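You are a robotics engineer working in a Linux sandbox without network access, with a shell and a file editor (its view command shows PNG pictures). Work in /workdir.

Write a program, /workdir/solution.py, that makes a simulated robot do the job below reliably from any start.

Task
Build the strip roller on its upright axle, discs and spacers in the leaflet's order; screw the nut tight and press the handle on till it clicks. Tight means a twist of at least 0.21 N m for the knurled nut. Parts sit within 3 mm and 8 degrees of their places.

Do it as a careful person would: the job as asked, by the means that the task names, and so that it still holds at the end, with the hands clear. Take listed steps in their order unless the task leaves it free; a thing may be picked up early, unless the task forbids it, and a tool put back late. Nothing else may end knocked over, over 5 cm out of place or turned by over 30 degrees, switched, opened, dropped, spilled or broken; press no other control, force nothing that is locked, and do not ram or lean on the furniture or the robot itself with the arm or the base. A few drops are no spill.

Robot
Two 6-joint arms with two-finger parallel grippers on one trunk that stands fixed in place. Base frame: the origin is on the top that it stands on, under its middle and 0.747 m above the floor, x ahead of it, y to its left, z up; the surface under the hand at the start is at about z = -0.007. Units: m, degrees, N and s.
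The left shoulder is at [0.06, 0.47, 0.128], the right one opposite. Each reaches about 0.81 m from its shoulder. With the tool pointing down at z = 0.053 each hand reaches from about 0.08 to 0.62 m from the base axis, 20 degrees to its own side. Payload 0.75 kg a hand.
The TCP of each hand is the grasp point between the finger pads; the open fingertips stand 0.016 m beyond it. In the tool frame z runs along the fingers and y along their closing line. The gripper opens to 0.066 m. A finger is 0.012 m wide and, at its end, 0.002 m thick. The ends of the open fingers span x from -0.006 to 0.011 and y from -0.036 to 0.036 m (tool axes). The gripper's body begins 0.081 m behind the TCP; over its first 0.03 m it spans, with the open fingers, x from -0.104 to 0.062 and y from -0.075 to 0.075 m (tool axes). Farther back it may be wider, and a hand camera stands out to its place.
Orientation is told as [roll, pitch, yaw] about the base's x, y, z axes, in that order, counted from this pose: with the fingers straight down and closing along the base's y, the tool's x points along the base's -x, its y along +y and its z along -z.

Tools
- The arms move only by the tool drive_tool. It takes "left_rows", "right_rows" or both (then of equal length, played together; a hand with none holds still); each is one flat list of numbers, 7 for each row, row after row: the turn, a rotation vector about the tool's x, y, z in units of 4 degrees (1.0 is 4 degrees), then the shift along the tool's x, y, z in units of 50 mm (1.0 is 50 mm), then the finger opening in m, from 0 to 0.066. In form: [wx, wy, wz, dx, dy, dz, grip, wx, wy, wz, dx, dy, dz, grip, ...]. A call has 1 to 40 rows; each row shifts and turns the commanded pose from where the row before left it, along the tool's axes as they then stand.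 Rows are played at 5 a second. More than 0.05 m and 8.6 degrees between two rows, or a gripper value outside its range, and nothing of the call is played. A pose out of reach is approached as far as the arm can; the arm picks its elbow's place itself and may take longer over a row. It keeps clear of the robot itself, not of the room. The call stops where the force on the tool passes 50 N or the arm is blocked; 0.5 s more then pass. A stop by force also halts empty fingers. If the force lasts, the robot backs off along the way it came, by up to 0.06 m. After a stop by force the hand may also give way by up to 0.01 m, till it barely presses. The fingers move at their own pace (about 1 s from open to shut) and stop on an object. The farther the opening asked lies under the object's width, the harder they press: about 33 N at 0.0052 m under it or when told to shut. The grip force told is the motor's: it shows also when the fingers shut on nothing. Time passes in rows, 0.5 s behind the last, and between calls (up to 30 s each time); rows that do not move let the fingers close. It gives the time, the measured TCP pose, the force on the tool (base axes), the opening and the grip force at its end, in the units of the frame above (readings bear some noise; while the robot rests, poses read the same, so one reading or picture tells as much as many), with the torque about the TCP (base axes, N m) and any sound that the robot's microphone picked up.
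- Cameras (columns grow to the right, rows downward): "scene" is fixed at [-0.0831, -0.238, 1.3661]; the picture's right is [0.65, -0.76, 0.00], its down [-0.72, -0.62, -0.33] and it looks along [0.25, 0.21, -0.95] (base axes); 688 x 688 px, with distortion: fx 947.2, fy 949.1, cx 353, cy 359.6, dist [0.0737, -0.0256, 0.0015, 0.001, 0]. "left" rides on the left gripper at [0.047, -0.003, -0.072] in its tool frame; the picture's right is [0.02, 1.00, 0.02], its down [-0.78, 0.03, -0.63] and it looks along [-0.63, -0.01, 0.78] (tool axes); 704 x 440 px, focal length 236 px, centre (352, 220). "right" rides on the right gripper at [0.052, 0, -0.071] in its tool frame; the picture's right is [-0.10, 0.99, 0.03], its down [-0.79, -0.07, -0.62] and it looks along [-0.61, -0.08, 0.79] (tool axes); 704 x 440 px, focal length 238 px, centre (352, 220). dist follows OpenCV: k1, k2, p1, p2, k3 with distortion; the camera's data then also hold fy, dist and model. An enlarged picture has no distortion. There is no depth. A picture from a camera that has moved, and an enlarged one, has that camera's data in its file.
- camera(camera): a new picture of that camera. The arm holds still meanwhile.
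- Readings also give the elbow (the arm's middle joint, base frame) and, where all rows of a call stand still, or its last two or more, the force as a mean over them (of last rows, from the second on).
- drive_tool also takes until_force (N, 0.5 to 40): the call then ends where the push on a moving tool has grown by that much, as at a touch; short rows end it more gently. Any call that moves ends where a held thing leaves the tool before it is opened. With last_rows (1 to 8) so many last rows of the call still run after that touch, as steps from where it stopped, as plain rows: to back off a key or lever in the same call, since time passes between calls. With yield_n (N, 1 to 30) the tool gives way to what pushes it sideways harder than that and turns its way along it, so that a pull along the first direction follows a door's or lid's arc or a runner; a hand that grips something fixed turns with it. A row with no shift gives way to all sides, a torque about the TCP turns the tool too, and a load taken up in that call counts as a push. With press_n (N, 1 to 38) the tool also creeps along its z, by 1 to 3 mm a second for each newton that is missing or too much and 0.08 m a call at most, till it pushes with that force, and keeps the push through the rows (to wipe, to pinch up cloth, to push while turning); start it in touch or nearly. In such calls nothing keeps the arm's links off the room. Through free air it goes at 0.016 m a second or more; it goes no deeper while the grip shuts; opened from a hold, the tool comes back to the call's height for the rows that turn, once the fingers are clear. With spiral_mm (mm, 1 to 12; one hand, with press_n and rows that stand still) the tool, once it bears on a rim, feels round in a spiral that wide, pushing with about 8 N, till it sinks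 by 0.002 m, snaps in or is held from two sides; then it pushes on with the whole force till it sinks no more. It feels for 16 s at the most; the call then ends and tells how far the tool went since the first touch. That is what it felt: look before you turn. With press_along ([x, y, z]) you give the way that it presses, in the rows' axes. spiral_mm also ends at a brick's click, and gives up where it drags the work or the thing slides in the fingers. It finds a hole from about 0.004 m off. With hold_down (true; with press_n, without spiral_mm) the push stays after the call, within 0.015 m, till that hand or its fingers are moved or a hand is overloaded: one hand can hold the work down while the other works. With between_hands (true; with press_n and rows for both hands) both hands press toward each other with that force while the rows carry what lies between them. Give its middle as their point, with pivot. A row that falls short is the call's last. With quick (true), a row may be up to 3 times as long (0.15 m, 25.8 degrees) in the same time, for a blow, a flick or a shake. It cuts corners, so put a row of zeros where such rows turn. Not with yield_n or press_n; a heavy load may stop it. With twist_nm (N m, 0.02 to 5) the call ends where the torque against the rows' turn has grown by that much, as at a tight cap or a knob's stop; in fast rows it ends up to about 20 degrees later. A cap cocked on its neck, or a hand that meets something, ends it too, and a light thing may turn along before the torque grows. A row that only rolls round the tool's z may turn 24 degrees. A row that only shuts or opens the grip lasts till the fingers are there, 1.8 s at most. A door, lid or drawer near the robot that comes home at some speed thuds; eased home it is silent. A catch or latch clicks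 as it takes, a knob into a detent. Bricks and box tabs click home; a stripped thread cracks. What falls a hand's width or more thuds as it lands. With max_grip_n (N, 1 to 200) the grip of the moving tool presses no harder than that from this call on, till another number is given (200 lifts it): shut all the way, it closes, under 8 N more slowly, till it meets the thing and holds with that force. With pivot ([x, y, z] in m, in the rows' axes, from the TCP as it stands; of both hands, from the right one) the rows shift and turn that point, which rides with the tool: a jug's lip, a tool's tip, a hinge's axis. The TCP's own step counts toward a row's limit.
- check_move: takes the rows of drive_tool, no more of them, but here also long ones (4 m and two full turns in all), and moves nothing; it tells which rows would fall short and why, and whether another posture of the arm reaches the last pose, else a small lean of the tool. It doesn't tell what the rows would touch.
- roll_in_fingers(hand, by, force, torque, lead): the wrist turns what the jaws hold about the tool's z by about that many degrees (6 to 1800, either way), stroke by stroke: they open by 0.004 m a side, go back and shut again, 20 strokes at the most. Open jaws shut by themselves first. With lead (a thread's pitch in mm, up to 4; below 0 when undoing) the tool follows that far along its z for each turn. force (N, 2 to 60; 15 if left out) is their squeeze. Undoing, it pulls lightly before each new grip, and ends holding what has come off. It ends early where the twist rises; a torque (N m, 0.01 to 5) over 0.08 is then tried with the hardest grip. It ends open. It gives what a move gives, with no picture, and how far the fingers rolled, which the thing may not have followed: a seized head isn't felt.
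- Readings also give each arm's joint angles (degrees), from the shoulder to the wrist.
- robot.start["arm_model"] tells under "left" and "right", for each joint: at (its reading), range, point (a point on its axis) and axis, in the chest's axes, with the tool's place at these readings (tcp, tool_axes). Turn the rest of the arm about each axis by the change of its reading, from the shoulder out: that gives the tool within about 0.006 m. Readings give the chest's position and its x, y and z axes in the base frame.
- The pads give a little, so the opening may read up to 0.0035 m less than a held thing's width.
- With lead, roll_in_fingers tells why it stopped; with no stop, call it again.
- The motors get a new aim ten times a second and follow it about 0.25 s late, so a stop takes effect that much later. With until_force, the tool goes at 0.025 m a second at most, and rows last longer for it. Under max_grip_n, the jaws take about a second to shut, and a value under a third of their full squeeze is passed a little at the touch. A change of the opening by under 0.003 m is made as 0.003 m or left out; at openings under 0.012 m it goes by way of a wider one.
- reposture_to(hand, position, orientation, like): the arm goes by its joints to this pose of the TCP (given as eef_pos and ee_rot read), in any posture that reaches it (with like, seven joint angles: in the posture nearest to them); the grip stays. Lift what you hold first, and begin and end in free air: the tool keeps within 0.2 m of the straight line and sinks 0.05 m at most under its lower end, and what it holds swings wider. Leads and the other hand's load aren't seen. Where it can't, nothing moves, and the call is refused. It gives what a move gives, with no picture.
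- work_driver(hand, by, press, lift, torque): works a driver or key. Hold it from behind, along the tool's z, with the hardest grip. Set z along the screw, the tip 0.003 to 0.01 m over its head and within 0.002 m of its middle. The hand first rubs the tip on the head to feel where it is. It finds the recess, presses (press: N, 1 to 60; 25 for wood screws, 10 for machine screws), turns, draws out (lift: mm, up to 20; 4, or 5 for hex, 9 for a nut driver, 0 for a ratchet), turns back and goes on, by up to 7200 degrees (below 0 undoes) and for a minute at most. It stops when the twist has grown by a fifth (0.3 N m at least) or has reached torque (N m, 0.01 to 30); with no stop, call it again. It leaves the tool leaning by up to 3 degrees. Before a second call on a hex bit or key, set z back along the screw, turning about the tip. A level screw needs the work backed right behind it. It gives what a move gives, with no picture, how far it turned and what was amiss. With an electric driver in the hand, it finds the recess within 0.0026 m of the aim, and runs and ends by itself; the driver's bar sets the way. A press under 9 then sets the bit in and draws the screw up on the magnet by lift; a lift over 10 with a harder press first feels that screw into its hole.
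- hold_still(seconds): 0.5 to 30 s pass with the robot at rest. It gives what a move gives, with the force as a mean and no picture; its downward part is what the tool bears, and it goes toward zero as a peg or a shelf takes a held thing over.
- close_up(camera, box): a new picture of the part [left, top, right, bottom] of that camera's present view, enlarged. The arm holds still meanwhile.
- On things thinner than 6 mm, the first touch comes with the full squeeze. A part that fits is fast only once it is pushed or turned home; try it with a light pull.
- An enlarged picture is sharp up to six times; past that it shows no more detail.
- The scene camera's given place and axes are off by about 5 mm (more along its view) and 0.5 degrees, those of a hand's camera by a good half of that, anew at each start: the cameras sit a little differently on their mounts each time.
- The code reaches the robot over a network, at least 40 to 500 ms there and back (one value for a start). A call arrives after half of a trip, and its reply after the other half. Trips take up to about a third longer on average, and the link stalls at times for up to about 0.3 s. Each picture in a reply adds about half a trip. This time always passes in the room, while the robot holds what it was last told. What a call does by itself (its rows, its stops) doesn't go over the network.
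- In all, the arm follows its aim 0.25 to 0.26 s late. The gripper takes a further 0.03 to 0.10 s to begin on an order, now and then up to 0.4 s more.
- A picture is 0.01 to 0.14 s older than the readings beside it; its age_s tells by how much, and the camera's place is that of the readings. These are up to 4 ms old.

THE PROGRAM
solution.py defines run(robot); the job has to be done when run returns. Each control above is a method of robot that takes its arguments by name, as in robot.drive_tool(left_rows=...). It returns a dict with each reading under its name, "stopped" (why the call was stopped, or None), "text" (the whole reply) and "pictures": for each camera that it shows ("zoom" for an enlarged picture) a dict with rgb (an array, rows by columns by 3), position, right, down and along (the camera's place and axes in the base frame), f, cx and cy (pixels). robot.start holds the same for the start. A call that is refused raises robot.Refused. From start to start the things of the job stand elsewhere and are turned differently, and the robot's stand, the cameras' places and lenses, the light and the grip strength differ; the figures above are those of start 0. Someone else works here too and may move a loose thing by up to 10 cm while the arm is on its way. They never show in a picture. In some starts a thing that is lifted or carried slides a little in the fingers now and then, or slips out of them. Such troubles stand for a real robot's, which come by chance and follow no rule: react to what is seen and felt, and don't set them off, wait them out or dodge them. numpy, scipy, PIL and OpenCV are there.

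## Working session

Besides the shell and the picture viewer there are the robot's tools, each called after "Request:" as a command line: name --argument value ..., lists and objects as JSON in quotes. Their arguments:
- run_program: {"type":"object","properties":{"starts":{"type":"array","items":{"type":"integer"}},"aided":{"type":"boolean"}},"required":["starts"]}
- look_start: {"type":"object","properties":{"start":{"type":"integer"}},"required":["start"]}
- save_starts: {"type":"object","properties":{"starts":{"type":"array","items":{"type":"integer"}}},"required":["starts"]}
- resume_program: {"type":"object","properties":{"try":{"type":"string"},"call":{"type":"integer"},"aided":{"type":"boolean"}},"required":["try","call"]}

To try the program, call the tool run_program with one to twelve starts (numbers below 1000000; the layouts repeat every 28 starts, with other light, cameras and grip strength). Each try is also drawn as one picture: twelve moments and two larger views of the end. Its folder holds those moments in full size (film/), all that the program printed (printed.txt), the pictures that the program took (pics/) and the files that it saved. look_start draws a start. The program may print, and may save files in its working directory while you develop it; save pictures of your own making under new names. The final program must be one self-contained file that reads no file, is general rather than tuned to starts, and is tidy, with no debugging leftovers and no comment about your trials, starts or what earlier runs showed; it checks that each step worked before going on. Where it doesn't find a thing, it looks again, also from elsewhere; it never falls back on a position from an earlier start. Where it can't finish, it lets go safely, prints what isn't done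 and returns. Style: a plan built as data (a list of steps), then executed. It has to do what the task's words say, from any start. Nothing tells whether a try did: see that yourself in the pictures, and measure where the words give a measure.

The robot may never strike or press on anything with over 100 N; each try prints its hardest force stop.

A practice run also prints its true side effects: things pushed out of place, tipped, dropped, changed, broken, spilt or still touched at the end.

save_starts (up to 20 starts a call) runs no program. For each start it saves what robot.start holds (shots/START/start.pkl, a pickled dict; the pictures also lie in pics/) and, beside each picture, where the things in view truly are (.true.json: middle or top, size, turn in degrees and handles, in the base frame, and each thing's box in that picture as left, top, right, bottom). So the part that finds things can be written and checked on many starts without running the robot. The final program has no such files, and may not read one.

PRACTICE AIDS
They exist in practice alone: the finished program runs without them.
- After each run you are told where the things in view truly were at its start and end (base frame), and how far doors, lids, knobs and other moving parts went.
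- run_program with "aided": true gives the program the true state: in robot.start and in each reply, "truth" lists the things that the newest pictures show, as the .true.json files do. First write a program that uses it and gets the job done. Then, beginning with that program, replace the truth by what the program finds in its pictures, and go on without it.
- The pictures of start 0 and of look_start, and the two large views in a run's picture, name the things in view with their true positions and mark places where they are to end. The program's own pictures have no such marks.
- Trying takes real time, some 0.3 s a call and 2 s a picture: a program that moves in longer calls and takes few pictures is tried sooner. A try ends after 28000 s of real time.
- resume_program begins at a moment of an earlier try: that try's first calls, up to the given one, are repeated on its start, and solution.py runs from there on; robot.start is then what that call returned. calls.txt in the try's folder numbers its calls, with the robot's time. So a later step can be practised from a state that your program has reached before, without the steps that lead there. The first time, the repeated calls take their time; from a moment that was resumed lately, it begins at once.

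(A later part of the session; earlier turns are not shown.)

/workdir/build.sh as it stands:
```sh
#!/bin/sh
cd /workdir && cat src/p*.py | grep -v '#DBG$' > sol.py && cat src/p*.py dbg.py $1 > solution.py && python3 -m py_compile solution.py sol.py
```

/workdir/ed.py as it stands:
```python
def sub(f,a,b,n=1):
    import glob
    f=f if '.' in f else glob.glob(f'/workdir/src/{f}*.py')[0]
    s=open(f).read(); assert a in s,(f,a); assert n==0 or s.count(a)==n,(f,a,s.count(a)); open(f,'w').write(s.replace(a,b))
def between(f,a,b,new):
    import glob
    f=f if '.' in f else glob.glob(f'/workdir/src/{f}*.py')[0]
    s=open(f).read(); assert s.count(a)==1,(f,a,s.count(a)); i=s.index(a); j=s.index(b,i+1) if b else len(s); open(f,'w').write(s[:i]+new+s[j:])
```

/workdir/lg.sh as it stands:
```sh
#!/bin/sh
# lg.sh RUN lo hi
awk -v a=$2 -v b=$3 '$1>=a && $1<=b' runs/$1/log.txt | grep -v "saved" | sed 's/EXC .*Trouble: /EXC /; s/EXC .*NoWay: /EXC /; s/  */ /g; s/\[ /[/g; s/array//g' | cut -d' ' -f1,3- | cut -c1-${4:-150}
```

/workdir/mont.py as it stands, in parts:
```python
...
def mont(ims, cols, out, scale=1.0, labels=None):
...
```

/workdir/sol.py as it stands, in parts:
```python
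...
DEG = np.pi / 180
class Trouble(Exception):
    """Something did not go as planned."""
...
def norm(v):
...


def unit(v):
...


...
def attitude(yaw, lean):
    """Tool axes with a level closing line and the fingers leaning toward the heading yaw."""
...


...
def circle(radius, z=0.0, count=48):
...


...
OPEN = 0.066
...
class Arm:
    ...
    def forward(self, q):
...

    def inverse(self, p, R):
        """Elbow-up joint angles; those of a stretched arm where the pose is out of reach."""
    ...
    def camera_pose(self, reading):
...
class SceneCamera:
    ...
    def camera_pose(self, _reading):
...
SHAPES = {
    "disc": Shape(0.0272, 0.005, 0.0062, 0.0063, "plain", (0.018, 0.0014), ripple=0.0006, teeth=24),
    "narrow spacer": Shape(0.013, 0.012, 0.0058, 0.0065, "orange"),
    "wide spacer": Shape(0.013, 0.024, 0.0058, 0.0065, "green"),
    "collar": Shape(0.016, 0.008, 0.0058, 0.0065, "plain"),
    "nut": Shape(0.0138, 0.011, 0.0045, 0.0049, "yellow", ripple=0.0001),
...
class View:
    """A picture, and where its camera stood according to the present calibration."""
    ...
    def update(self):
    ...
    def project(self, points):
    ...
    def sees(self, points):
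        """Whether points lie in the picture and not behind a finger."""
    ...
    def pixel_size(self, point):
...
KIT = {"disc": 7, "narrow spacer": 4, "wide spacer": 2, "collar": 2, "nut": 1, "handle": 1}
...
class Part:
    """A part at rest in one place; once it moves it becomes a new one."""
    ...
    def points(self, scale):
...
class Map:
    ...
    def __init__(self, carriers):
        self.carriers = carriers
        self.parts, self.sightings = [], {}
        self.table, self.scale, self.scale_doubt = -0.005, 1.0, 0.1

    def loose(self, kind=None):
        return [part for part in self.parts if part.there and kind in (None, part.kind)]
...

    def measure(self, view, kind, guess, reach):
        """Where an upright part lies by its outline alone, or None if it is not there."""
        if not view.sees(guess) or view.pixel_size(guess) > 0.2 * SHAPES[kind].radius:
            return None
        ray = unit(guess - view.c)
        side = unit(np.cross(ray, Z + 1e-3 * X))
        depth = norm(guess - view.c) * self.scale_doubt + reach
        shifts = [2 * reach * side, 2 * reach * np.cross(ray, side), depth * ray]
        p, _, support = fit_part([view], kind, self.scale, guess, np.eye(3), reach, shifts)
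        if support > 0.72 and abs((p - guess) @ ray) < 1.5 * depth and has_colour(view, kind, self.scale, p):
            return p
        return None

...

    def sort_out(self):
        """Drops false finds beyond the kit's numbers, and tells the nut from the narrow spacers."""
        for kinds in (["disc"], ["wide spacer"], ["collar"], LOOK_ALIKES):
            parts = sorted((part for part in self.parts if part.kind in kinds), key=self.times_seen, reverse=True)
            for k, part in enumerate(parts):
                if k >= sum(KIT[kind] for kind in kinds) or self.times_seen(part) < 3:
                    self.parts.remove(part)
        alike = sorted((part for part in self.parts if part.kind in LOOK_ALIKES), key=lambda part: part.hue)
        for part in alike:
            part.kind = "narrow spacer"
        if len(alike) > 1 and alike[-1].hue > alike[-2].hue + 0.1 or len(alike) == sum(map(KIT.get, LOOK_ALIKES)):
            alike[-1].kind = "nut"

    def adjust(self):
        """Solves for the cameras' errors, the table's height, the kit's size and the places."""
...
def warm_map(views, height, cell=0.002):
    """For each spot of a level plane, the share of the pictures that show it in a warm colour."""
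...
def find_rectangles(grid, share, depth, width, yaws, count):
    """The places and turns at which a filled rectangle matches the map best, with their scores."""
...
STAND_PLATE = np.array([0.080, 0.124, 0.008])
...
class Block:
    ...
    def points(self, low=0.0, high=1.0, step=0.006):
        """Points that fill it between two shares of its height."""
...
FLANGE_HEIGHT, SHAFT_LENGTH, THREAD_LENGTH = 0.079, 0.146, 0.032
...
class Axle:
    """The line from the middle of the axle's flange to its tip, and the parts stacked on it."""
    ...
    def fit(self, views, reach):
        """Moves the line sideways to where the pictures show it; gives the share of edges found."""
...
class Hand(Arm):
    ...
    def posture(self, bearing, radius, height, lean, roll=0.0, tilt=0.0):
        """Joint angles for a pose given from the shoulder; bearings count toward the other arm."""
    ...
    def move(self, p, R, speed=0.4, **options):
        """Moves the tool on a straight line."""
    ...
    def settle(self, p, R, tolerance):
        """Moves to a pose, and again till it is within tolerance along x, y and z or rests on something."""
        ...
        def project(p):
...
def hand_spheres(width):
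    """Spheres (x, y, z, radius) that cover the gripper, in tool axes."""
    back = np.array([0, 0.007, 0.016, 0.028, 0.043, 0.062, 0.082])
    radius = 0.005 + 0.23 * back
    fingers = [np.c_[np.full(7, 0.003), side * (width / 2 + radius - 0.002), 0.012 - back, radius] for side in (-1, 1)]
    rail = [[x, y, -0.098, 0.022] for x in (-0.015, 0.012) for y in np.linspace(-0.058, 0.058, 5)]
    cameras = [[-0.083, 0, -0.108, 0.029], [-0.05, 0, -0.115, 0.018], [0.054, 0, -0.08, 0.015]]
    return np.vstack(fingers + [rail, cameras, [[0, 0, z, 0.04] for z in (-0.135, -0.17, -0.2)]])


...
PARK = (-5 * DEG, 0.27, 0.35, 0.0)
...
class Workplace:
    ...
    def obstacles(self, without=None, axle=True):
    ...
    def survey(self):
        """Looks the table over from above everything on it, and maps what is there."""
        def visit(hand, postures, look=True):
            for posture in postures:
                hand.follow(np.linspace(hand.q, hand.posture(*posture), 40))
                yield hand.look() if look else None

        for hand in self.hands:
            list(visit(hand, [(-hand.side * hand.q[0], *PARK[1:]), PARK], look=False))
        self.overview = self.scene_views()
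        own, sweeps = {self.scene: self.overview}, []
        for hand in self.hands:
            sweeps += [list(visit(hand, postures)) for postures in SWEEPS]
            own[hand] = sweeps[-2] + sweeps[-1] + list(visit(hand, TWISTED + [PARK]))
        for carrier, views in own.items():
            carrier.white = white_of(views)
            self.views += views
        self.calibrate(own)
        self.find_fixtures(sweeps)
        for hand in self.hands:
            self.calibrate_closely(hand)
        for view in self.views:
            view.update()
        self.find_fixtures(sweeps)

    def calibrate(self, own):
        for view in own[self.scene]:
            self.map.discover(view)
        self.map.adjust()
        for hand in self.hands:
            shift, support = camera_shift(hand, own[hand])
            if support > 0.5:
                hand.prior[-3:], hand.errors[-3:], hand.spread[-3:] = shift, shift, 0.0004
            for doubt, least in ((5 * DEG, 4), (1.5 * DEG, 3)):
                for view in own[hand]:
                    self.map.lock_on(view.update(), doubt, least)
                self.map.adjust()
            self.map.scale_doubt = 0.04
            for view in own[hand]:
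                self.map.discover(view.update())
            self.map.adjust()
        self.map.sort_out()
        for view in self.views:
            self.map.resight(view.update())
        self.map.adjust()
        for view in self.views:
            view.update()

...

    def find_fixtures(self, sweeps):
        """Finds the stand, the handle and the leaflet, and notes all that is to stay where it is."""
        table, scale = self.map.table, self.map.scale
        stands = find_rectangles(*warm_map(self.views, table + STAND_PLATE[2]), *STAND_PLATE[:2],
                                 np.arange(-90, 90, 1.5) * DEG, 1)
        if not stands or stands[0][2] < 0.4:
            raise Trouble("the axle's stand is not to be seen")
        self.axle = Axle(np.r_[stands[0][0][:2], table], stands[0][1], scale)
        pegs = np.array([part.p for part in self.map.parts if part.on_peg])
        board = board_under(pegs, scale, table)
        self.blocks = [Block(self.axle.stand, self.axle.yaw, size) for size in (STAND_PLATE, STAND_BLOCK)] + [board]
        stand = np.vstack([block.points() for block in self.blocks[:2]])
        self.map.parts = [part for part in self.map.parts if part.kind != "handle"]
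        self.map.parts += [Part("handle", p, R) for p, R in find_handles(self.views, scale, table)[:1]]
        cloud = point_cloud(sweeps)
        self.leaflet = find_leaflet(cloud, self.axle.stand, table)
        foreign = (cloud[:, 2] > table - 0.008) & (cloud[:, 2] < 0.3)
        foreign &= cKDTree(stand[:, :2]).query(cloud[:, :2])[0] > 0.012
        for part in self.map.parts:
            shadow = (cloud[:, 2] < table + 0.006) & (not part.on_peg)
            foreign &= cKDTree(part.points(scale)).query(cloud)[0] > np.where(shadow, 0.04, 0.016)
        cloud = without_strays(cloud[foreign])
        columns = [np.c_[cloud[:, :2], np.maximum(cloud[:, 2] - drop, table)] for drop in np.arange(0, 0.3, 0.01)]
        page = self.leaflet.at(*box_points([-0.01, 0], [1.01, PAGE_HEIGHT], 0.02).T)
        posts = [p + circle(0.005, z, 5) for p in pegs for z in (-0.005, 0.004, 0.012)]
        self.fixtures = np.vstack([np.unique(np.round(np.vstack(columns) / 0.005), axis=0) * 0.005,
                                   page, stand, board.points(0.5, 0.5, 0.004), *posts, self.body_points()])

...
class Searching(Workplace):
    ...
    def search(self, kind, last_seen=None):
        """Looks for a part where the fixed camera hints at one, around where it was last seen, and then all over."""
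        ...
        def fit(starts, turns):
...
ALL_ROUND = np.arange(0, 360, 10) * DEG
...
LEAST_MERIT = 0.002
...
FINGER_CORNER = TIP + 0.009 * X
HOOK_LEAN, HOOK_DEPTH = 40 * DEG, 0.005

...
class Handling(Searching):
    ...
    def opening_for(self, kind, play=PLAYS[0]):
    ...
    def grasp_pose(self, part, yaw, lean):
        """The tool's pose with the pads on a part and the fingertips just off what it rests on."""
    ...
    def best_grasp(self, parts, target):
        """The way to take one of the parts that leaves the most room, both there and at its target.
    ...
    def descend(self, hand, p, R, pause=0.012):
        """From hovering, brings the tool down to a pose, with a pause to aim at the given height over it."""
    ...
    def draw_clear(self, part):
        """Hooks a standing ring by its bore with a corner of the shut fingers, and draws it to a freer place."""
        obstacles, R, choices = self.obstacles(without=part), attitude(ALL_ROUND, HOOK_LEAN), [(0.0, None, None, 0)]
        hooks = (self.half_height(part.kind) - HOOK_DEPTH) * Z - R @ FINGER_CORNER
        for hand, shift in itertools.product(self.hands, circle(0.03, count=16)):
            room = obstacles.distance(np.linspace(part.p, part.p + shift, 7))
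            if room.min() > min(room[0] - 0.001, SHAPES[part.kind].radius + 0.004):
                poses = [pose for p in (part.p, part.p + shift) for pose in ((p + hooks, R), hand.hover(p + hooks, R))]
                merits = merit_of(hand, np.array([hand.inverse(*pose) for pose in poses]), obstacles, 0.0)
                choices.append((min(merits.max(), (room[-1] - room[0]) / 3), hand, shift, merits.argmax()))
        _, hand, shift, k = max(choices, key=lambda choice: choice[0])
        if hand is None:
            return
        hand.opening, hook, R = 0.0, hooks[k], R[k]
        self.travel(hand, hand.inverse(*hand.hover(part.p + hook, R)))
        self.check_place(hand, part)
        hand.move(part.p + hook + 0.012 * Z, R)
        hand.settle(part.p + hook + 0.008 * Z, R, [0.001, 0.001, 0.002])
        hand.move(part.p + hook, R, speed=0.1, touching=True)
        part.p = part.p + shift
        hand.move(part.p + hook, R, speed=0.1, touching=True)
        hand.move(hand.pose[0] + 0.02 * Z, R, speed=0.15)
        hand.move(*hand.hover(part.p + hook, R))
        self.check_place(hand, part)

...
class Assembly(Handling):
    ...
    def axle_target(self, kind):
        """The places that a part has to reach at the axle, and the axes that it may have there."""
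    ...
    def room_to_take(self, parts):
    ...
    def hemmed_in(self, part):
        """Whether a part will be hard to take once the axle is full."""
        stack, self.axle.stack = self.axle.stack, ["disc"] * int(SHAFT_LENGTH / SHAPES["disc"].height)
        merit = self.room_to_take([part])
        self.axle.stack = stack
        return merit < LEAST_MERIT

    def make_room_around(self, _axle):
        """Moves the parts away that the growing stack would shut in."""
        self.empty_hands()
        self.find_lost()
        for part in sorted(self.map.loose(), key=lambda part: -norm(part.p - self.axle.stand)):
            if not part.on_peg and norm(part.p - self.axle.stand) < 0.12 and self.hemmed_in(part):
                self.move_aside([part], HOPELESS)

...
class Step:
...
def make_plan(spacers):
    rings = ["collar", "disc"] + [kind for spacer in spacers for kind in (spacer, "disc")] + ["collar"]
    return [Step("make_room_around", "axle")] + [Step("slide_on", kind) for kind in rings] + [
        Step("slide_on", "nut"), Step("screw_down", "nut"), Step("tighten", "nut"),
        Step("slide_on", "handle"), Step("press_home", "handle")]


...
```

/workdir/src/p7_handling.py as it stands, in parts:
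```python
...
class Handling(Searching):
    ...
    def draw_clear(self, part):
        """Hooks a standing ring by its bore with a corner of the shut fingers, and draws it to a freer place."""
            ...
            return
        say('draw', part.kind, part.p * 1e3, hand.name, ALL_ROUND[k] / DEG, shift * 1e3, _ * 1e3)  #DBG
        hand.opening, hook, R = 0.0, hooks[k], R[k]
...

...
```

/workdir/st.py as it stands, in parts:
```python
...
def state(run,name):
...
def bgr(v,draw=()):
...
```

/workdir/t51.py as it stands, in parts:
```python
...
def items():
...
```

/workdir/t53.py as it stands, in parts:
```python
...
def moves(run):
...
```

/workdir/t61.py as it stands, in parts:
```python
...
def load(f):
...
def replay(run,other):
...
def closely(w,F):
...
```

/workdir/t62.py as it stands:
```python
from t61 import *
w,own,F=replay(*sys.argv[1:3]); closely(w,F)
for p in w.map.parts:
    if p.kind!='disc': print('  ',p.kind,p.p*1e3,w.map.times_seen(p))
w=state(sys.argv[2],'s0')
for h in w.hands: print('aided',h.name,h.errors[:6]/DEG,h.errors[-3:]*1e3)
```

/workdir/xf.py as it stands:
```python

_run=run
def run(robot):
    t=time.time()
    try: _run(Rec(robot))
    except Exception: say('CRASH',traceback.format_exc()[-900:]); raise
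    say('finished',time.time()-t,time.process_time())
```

View /workdir/v/a.png

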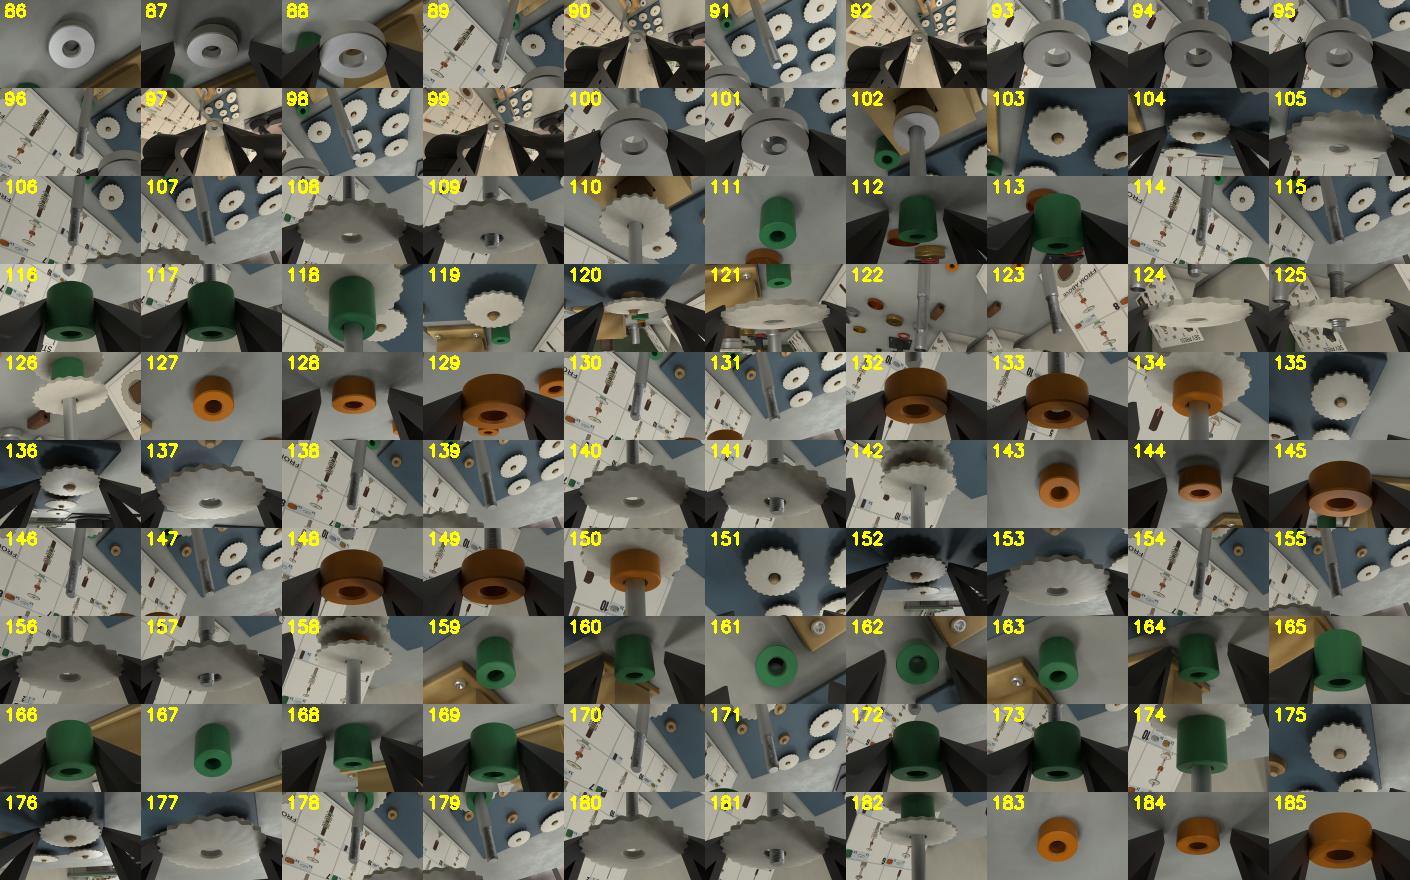

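```bash
cd /workdir && cat > t64.py <<'E'
from st import *
np.set_printoptions(precision=0)
def case(run,s,hn,kind,pp,yaw,lean,off,label):
    w=state(run,s); h=w.hands[hn]; ax=state(run,'t2' if os.path.exists(f'runs/{run}/t2.pkl') else s).axle; ax.stack=w.axle.stack
    p,R=w.grasp_pose(Part(kind,np.array(pp)/1e3),yaw*DEG,lean*DEG); p=p+np.array(off)/1e3
    S=hand_spheres(w.opening_for(kind))
    print(label,'q',h.inverse(p,R)/DEG)
    for name,P in (('axle',ax.points()),('block',w.blocks[1].points())):
        P=(P-p)@R; g=norm(P[:,None]-S[:,:3])-S[:,3]
        for nm,sl in (('fingers',slice(0,14)),('rail',slice(14,24)),('cams',slice(24,27)),('wrist',slice(27,30))):
            k=g[:,sl].min(axis=1).argmin()
            if g[k,sl].min()<.03: print('   ',name,nm,round(g[k,sl].min()*1e3),P[k]*1e3)
case('023_start94','s0',0,'collar',[423.7,78.6,2.1],160,10,[3.9,1.4,.4],'94 fail')
case('023_start94','s0',0,'collar',[423.4,77.7,1.7],350,5,[1.4,.1,1.5],'94 ok')
case('023_start92','s0',0,'collar',[444.4,-23.7,-1.5],240,35,[5.2,4.4,2.7],'92 fail')
case('028_start106','t8',0,'wide spacer',[420.9,9.8,8.1],240,30,[0,0,0],'106')
E
OMP_NUM_THREADS=1 python3 t64.py; ./lg.sh 028_start106 386 405 100; python3 - <<'E'
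import pickle,numpy as np
np.set_printoptions(precision=1,suppress=True,linewidth=200)
M=[]
with open('/workdir/runs/023_start94/moves.pkl','rb') as f:
    while True:
        try: M.append(pickle.load(f))
        except EOFError: break
for m in M[68:82]:
    n,path,aims,q,b,a,t,e=m
    print(n,len(path),np.degrees(path[-1]),np.degrees(q-path[-1]),a[0],a[1]*10)
E
```

```text
94 fail q [-45.  51.  49.  -4.  88. 155.]
    axle fingers 27 [-46.  52. -57.]
    axle rail 29 [-65.  50. -90.]
    axle cams 19 [ -73.   47. -113.]
    block fingers 16 [-25.  50. -23.]
94 ok q [-48.  41.  69.   3.  67. -39.]
    axle fingers 12 [ 39. -42. -67.]
    axle rail 16 [  48.  -38. -104.]
    axle cams 9 [ 56. -21. -69.]
    axle wrist 15 [  43.  -34. -205.]
    block fingers 9 [ 26. -49. -35.]
    block cams 28 [ 56.  -0. -37.]
92 fail q [-41.  63.  33. -35.  79.  85.]
    block fingers 4 [ -3. -38.   8.]
106 q [-42.  50.  57. -31.  69.  88.]
    axle cams 14 [-113.  -20.  -84.]
386 seat [-0.2 -1. -0.1] 0.86 0.0
386 pick wide spacer [420.9 9.8 8.1] left 240.0 30.0 46 10.05
388 place [-0.1 -0.7 -1. ] 0.89
398 place [-0.2 -0. 0.5] 0.96
398 at [1.4 -0.2 3. ] [5.2 -0.4 14.2]
402 load [-2.2 -0. -2.9] [0. 0.2 -0. ] 0.97 26.3
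402 set down wide spacer [240. -53.6 8.1] 19.52
405 load [-0. 0. 0.] [-0. -0. 0.] 0.92 26.3
left 38 [-45.3  50.4  37.8  -4.3 100.8 154.2] [-0.1  0.1  0.1 -0.2 -0.1 -0.1] [-10.1  10.7  -1.3] [1.1 0.4 1. ]
left 8 [-45.6  49.9  49.4  -4.3  89.7 154.8] [ 0.1  0.4 -0.5  0.6  0.2  0.3] [ 1.3 -1.1  3.3] [-0.2  0.3  0.2]
left 4 [-45.6  50.   49.5  -4.3  89.5 154.8] [ 0.   0.1  0.  -0.1 -0.3 -0.3] [ 13.5 -12.9  -0.5] [ 0.4  1.5 -1. ]
left 4 [-45.6  50.5  50.4  -4.3  88.1 154.9] [ 0.2 -0.3 -0.2 -0.2  0.1  0.1] [ 5.4 -3.2  4.8] [0.6 1.7 1.6]
left 4 [-45.6  50.7  50.6  -4.3  87.7 154.9] [ 0.4 -0.2 -0.1  0.1  0.3 -0.4] [0.9 2.3 5.6] [-1.   4.3  1.8]
left 4 [-45.6  50.7  50.6  -4.3  87.7 154.9] [ 0.4 -0.3  0.5  0.  -0.7 -0. ] [4.4 0.  7.1] [-1.3  4.2  2.4]
left 4 [-45.6  50.7  50.6  -4.3  87.7 154.9] [ 0.4 -0.   0.   0.1 -0.2  0.1] [1.  5.7 3.3] [-0.6  4.4  3.8]
left 4 [-45.6  50.7  50.6  -4.3  87.7 154.9] [ 0.4  0.5 -0.9  0.   0.7  0. ] [-2.6 10.1  2.6] [-2.4  1.2  1.2]
left 4 [-45.6  50.7  50.6  -4.3  87.7 154.9] [ 0.4  0.1 -0.3 -0.   0.2 -0.5] [ 18.  -10.4   2.4] [0.8 5.1 3.1]
left 4 [-45.6  50.7  50.6  -4.3  87.7 154.9] [ 0.4 -0.3  0.5  0.2 -0.7 -0.3] [10.2 -2.1  0.5] [-1.4  5.3  8.1]
left 4 [-45.6  50.7  50.6  -4.3  87.7 154.9] [ 0.3 -0.2  0.3  0.2 -0.7  0.2] [1.5 9.  1.7] [-1.1  2.5  7. ]
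left 4 [-45.6  50.7  50.6  -4.3  87.7 154.9] [ 0.4  0.  -0.2  0.2 -0.2  0. ] [10.2  1.6  2. ] [-1.9  3.4  4.3]
left 7 [-45.2  49.   46.1  -4.1  93.7 154.5] [-0.7  1.4 -0.1  0.   1.1  0.1] [ 7.1  1.2 -7.2] [-0.9 -1.2  2.4]
left 53 [-48.4  36.1  63.6   3.2  76.4 -39. ] [-2.4 -0.8 -0.1 -1.   0.9  1.1] [-0.9  1.7  1.3] [-1.1 -0.1 -1. ]
```

```bash
cd /workdir && cat > t65.py <<'E'
from st import *
ims=[]
for run in sys.argv[1:]:
    w=state(run,'s0')
    for h in w.hands:
        q=h.posture(*PARK); p,R=h.forward(q); c=p-0.1*R[:,2]-.01*R[:,0]
        v=min(w.overview,key=lambda v:np.abs(v.update().project(c)-v.size/2).max())
        x,y=v.project(c).astype(int); r=int(.13/v.pixel_size(c))
        if min(x,y,v.size[0]-x,v.size[1]-y)<r*.6: continue
        im=np.uint8(255*(bgr(v)/255)**.55); im=cv2.resize(im,None,fx=2,fy=2)
        for s in hand_spheres(OPEN)[14:]:
            P=p+R@s[:3]; cv2.circle(im,tuple((2*v.project(P)).astype(int)),int(2*s[3]/v.pixel_size(P)),(0,0,255),1)
        im=cv2.copyMakeBorder(im,2*r,2*r,2*r,2*r,0)[2*y:2*y+4*r,2*x:2*x+4*r]
        ims.append(cv2.resize(im,(450,450),interpolation=cv2.INTER_AREA))
mont(ims[:6],3,'v/a.png',1,['']*len(ims[:6]))
E
OMP_NUM_THREADS=1 python3 t65.py 023_start8{4,5,6,7,8} 023_start92
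```

```text
(no output)
```

View /workdir/v/a.png

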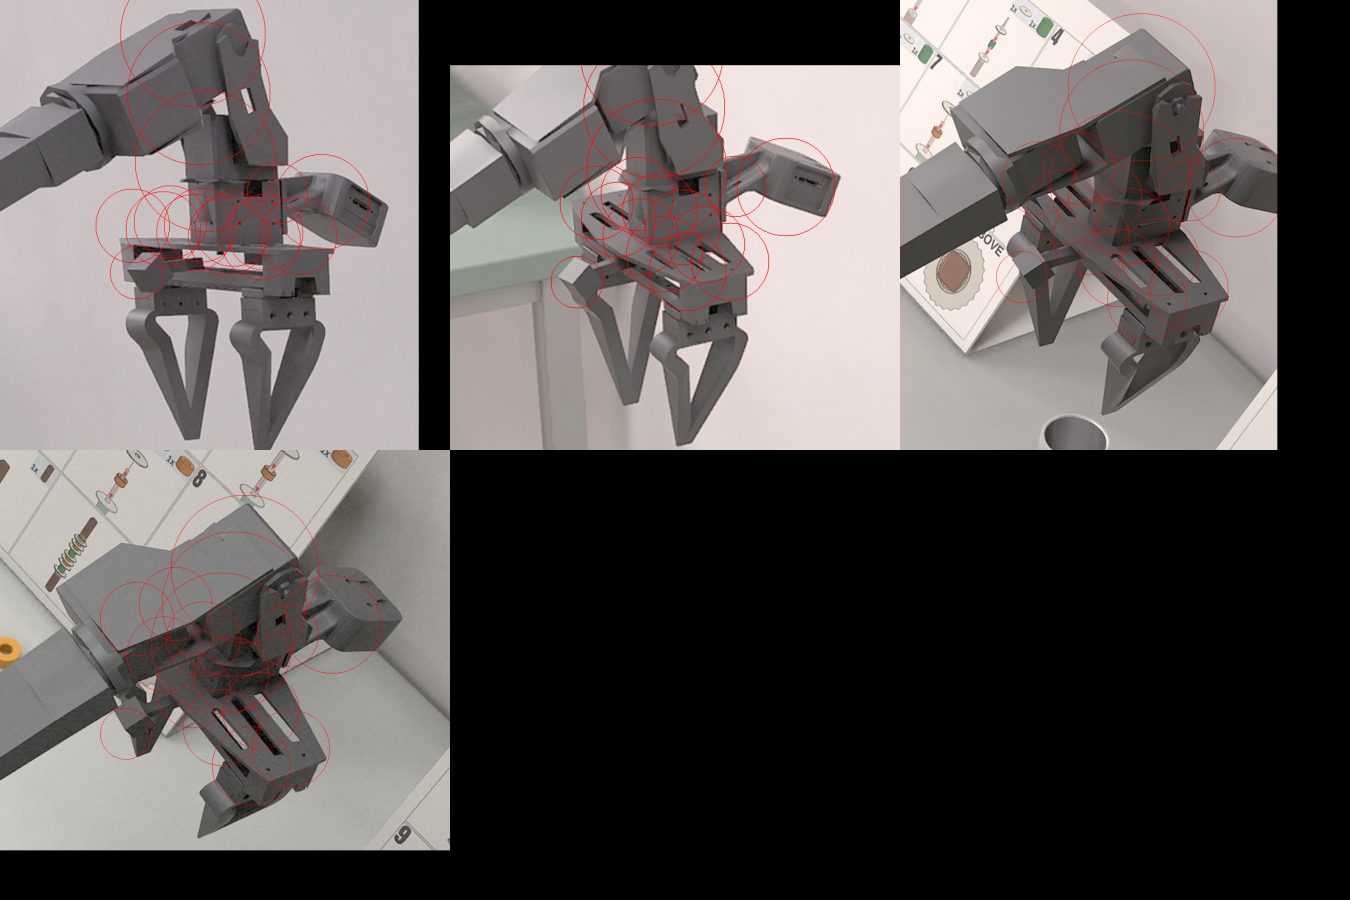

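```bash
cd /workdir && python3 - <<'E'
from ed import *
# flange
sub('p3','''        self.table, self.scale, self.scale_doubt = -0.005, 1.0, 0.1
''','''        self.table, self.scale, self.scale_doubt = -0.005, 1.0, 0.1
        self.flange = None
''')
sub('p3','''    def measure(self, view, kind, guess, reach):
        """Where an upright part lies by its outline alone, or None if it is not there."""
        if not view.sees(guess) or view.pixel_size(guess) > 0.2 * SHAPES[kind].radius:
''','''    def screened(self, camera, p):
        """Whether the axle's flange, which looks much like a collar, is in a line of sight."""
        return self.flange is not None and norm(np.cross(self.flange - camera, unit(p - camera))) < 0.02

    def measure(self, view, kind, guess, reach):
        """Where an upright part lies by its outline alone, or None if it is not there."""
        if not view.sees(guess) or self.screened(view.c, guess) or view.pixel_size(guess) > 0.2 * SHAPES[kind].radius:
''')
sub('p3','''    def sort_out(self):
        """Drops false finds beyond the kit's numbers, and tells the nut from the narrow spacers."""
''','''    def sort_out(self, flange):
        """Drops false finds, of the flange or beyond the kit's numbers, and tells the nut from the narrow spacers."""
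        self.flange = flange
        self.sightings = {(key, part): (carrier, row) for (key, part), (carrier, row) in self.sightings.items()
                          if not self.screened(carrier.camera_pose(row[:6])[0], part.p)}
''')
sub('p6','''        self.map.sort_out()
''','''        self.find_stand()
        self.map.sort_out(self.axle.foot)
''')
sub('p6','''        self.map.adjust()
        for view in self.views:
            view.update()

''','''        self.map.adjust()

''')
sub('p6','''        for view in self.views:
            view.update()
        self.find_fixtures(sweeps)
''','''        self.find_fixtures(sweeps)
''')
between('p6','    def find_fixtures(self, sweeps):','        pegs = np.array','''    def find_stand(self):
        views = [view.update() for view in self.views]
        stands = find_rectangles(*warm_map(views, self.map.table + STAND_PLATE[2]), *STAND_PLATE[:2],
                                 np.arange(-90, 90, 1.5) * DEG, 1)
        if not stands or stands[0][2] < 0.4:
            raise Trouble("the axle's stand is not to be seen")
        self.axle = Axle(np.r_[stands[0][0][:2], self.map.table], stands[0][1], self.map.scale)

    def find_fixtures(self, sweeps):
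        """Finds the stand, the handle and the leaflet, and notes all that is to stay where it is."""
        self.find_stand()
        table, scale = self.map.table, self.map.scale
''')
# stock
sub('p8','''    def make_room_around(self, _axle):''','''    def count(self, _parts):
        """Searches for any part of the kit that the look over the table has missed."""
        for kind, number in KIT.items():
            while len(self.map.loose(kind)) < number:
                self.search(kind)

    def make_room_around(self, _axle):''')
sub('p8','''    return [Step("make_room_around", "axle")] + [Step("slide_on", kind) for kind in rings] + [
        Step("slide_on", "nut"), Step("screw_down", "nut"), Step("tighten", "nut"),
        Step("slide_on", "handle"), Step("press_home", "handle")]
''','''    return [Step("count", "parts"), Step("make_room_around", "axle"),
            *(Step("slide_on", kind) for kind in rings),
            Step("slide_on", "nut"), Step("screw_down", "nut"), Step("tighten", "nut"),
            Step("slide_on", "handle"), Step("press_home", "handle")]
''')
# hand model
sub('p5','''    cameras = [[-0.083, 0, -0.108, 0.029], [-0.05, 0, -0.115, 0.018], [0.054, 0, -0.08, 0.015]]
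    return np.vstack(fingers + [rail, cameras, [[0, 0, z, 0.04] for z in (-0.135, -0.17, -0.2)]])
''','''    bracket = [[x, side * y, -0.106, 0.028] for x, y in ((-0.086, 0.008), (-0.052, 0.028)) for side in (-1, 1)]
    camera, wrist = [0.054, 0, -0.08, 0.015], [[0, 0, z, 0.04] for z in (-0.135, -0.17, -0.2)]
    return np.vstack(fingers + [rail, bracket, camera, wrist])
''')
# hook
sub('p7','HOOK_LEAN, HOOK_DEPTH = 40 * DEG, 0.005','HOOK_LEANS, HOOK_DEPTH = np.radians([40, 30, 50]), 0.0045')
sub('p7','''        obstacles, R, choices = self.obstacles(without=part), attitude(ALL_ROUND, HOOK_LEAN), [(0.0, None, None, 0)]
''','''        obstacles, choices = self.obstacles(without=part), [(-LEAST_MERIT, None, None, 0)]
        R = np.vstack([attitude(ALL_ROUND, lean) for lean in HOOK_LEANS])
''')
sub('p7','''        hand.move(part.p + hook + 0.012 * Z, R)
        hand.settle(part.p + hook + 0.008 * Z, R, [0.001, 0.001, 0.002])
        hand.move(part.p + hook, R, speed=0.1, touching=True)
''','''        self.descend(hand, part.p + hook, R)
''')
E
grep -n "^KIT" src/*.py; ./build.sh xf.py; sed -i 's/def f(): dump(.before.); so()/def f(x): so(x)/' t61.py
cat > t66.py <<'E'
from t61 import *
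w,own,F=replay('027_start106','028_start106'); closely(w,F); w.find_stand()
import copy
for ks in ((89,90,91,92),(96,97,98,99)):
    h=w.hands[1]; h.width=.0333
    V=[View(h,load(F[k])) for k in ks]
    for r in (.004,.008,.014):
        a=copy.copy(w.axle); s=a.fit(V,r); t=a.tip.copy(); s2=a.fit(V,.004); print(ks[0],r,round(s,2),(t-w.axle.tip)*1e3,round(s2,2),(a.tip-w.axle.tip)*1e3)
E
cat > t67.py <<'E'
from st import *
for run in sys.argv[1:]:
    w=state(run,'s0'); out=[]
    for part in w.map.loose():
        if not part.on_peg and norm(part.p-w.axle.stand)<.16:
            a=w.room_to_take([part]); w.axle.stack=['disc']*int(SHAFT_LENGTH/.005); b=w.room_to_take([part]); w.axle.stack=[]
            if b<.014: out.append('%s d%d %d/%d'%(part.kind[:4],norm(part.p-w.axle.stand)*1e3,a*1e3,b*1e3))
    w.axle.stack=['disc']*int(SHAFT_LENGTH/.005)
    print(run,out,'discs',[int(w.best_grasp([p],w.axle_target('disc')).merit*1e3) for p in sorted(w.map.loose('disc'),key=lambda p:norm(p.p-w.axle.stand))[:2]])
E
export OMP_NUM_THREADS=1 OPENBLAS_NUM_THREADS=1; (python3 t62.py 027_start148 028_start148 | grep -v "spacer\|nut"; python3 t66.py | tail -6) > a.out 2>&1 & python3 t67.py $(cd runs; ls -d 023_* 028_*); wait; cat a.out
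```

```text
src/p3_map.py:4:KIT = {"disc": 7, "narrow spacer": 4, "wide spacer": 2, "collar": 2, "nut": 1, "handle": 1}
023_start84 [] discs [17, 16]
023_start85 [] discs [16, 16]
023_start86 ['wide d90 11/3'] discs [16, 16]
023_start87 ['wide d83 7/6'] discs [14, 17]
023_start88 [] discs [17, 15]
023_start89 ['narr d75 12/8', 'coll d125 13/5'] discs [17, 19]
023_start90 ['wide d79 15/12'] discs [19, 16]
023_start91 ['narr d90 11/9'] discs [17, 17]
023_start92 ['nut d102 9/8', 'coll d65 -14/-14'] discs [17, 15]
023_start93 ['wide d71 7/3', 'coll d88 9/9'] discs [19, 19]
023_start94 ['coll d73 0/-12'] discs [17, 17]
023_start95 ['nut d80 13/12'] discs [16, 16]
028_start106 ['wide d93 6/3', 'coll d85 7/5', 'coll d81 9/3'] discs [19, 14]
028_start148 ['nut d102 9/6', 'coll d63 -19/-19'] discs [17, 15]
after
   collar [288.4 -46.6  -0.7] [1, 11, 10]
left [ 0.4  1.1 13. ] 1.03 -5.1
right [ 0.4  1.1 11.4] 1.028 -5.1
left [-0.6  0.  -0.3  1.9 -2.9  3. ] [2.2 1.2 1.2]
right [ 0.1  0.3 -0.7 -0.6  1.9  0. ] [ 0.5 -1.2 -0.5]
   collar [288.9 -43.5  -1. ] 30
aided left [-0.4 -0.1 -0.2  1.9 -3.   3. ] [2.2 1.4 1.3]
aided right [ 0.3  0.4 -0.7 -0.6  1.9  0. ] [ 0.6 -1.3 -0.4]
89 0.004 0.8 [0.9 5.6 0. ] 0.8 [0.9 5.5 0. ]
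89 0.008 0.79 [0.9 5.6 0. ] 0.8 [0.9 5.5 0. ]
89 0.014 0.79 [0.9 5.6 0. ] 0.8 [0.9 5.5 0. ]
96 0.004 0.84 [1.1 5.4 0. ] 0.84 [1.1 5.5 0. ]
96 0.008 0.84 [1.1 5.4 0. ] 0.84 [1.1 5.5 0. ]
96 0.014 0.84 [1.1 5.4 0. ] 0.85 [1.1 5.7 0. ]
```

```bash
cd /workdir && python3 - <<'E'
from ed import *
sub('p8','        return merit < LEAST_MERIT\n','        return merit < 3 * LEAST_MERIT\n')
sub('p7','hand.name, ALL_ROUND[k] / DEG, shift','hand.name, k, shift')
E
./build.sh xf.py; cat > t68.py <<'E'
from t61 import *
w,own,F=replay('027_start148','028_start148')
K=[(k,c) for c in w.map.carriers for k,(cc,r) in w.map.sightings.items() if cc is c and k[1] in w.map.parts]
for (k,c),m in zip(K,w.map.misses):
    if norm(m[:3])>5: print('OUT',c.name,k[1].kind,k[1].p*1e3,m,[i for i,v in enumerate(w.views) if v.key is k[0]])
E
OMP_NUM_THREADS=1 python3 t68.py | grep OUT
```

```text
(no output)
```

```bash
cd /workdir && sed -i "s/^K=/closely(w,F)\nK=/" t68.py && OMP_NUM_THREADS=1 python3 t68.py | grep OUT
```

```text
OUT left disc [261.  272.6  16. ] [-7.6  4.6  0.8 -0.3] []
OUT left disc [340.4 279.   16. ] [-10.5   7.5  -1.5  -0.1] []
OUT left disc [431.  130.7  16. ] [-15.7   9.    1.6  -0.1] []
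OUT left disc [346.  200.3  16. ] [-11.9   7.4   1.3  -0.1] []
OUT left disc [269.6 119.8  16. ] [-10.7   4.7   5.6  -0.2] []
OUT left disc [350.1 122.6  16. ] [-13.3   5.9   4.5  -0.2] []
OUT left narrow spacer [222.1  49.4   1.1] [-8.7  1.   5.7 -0.1] []
```

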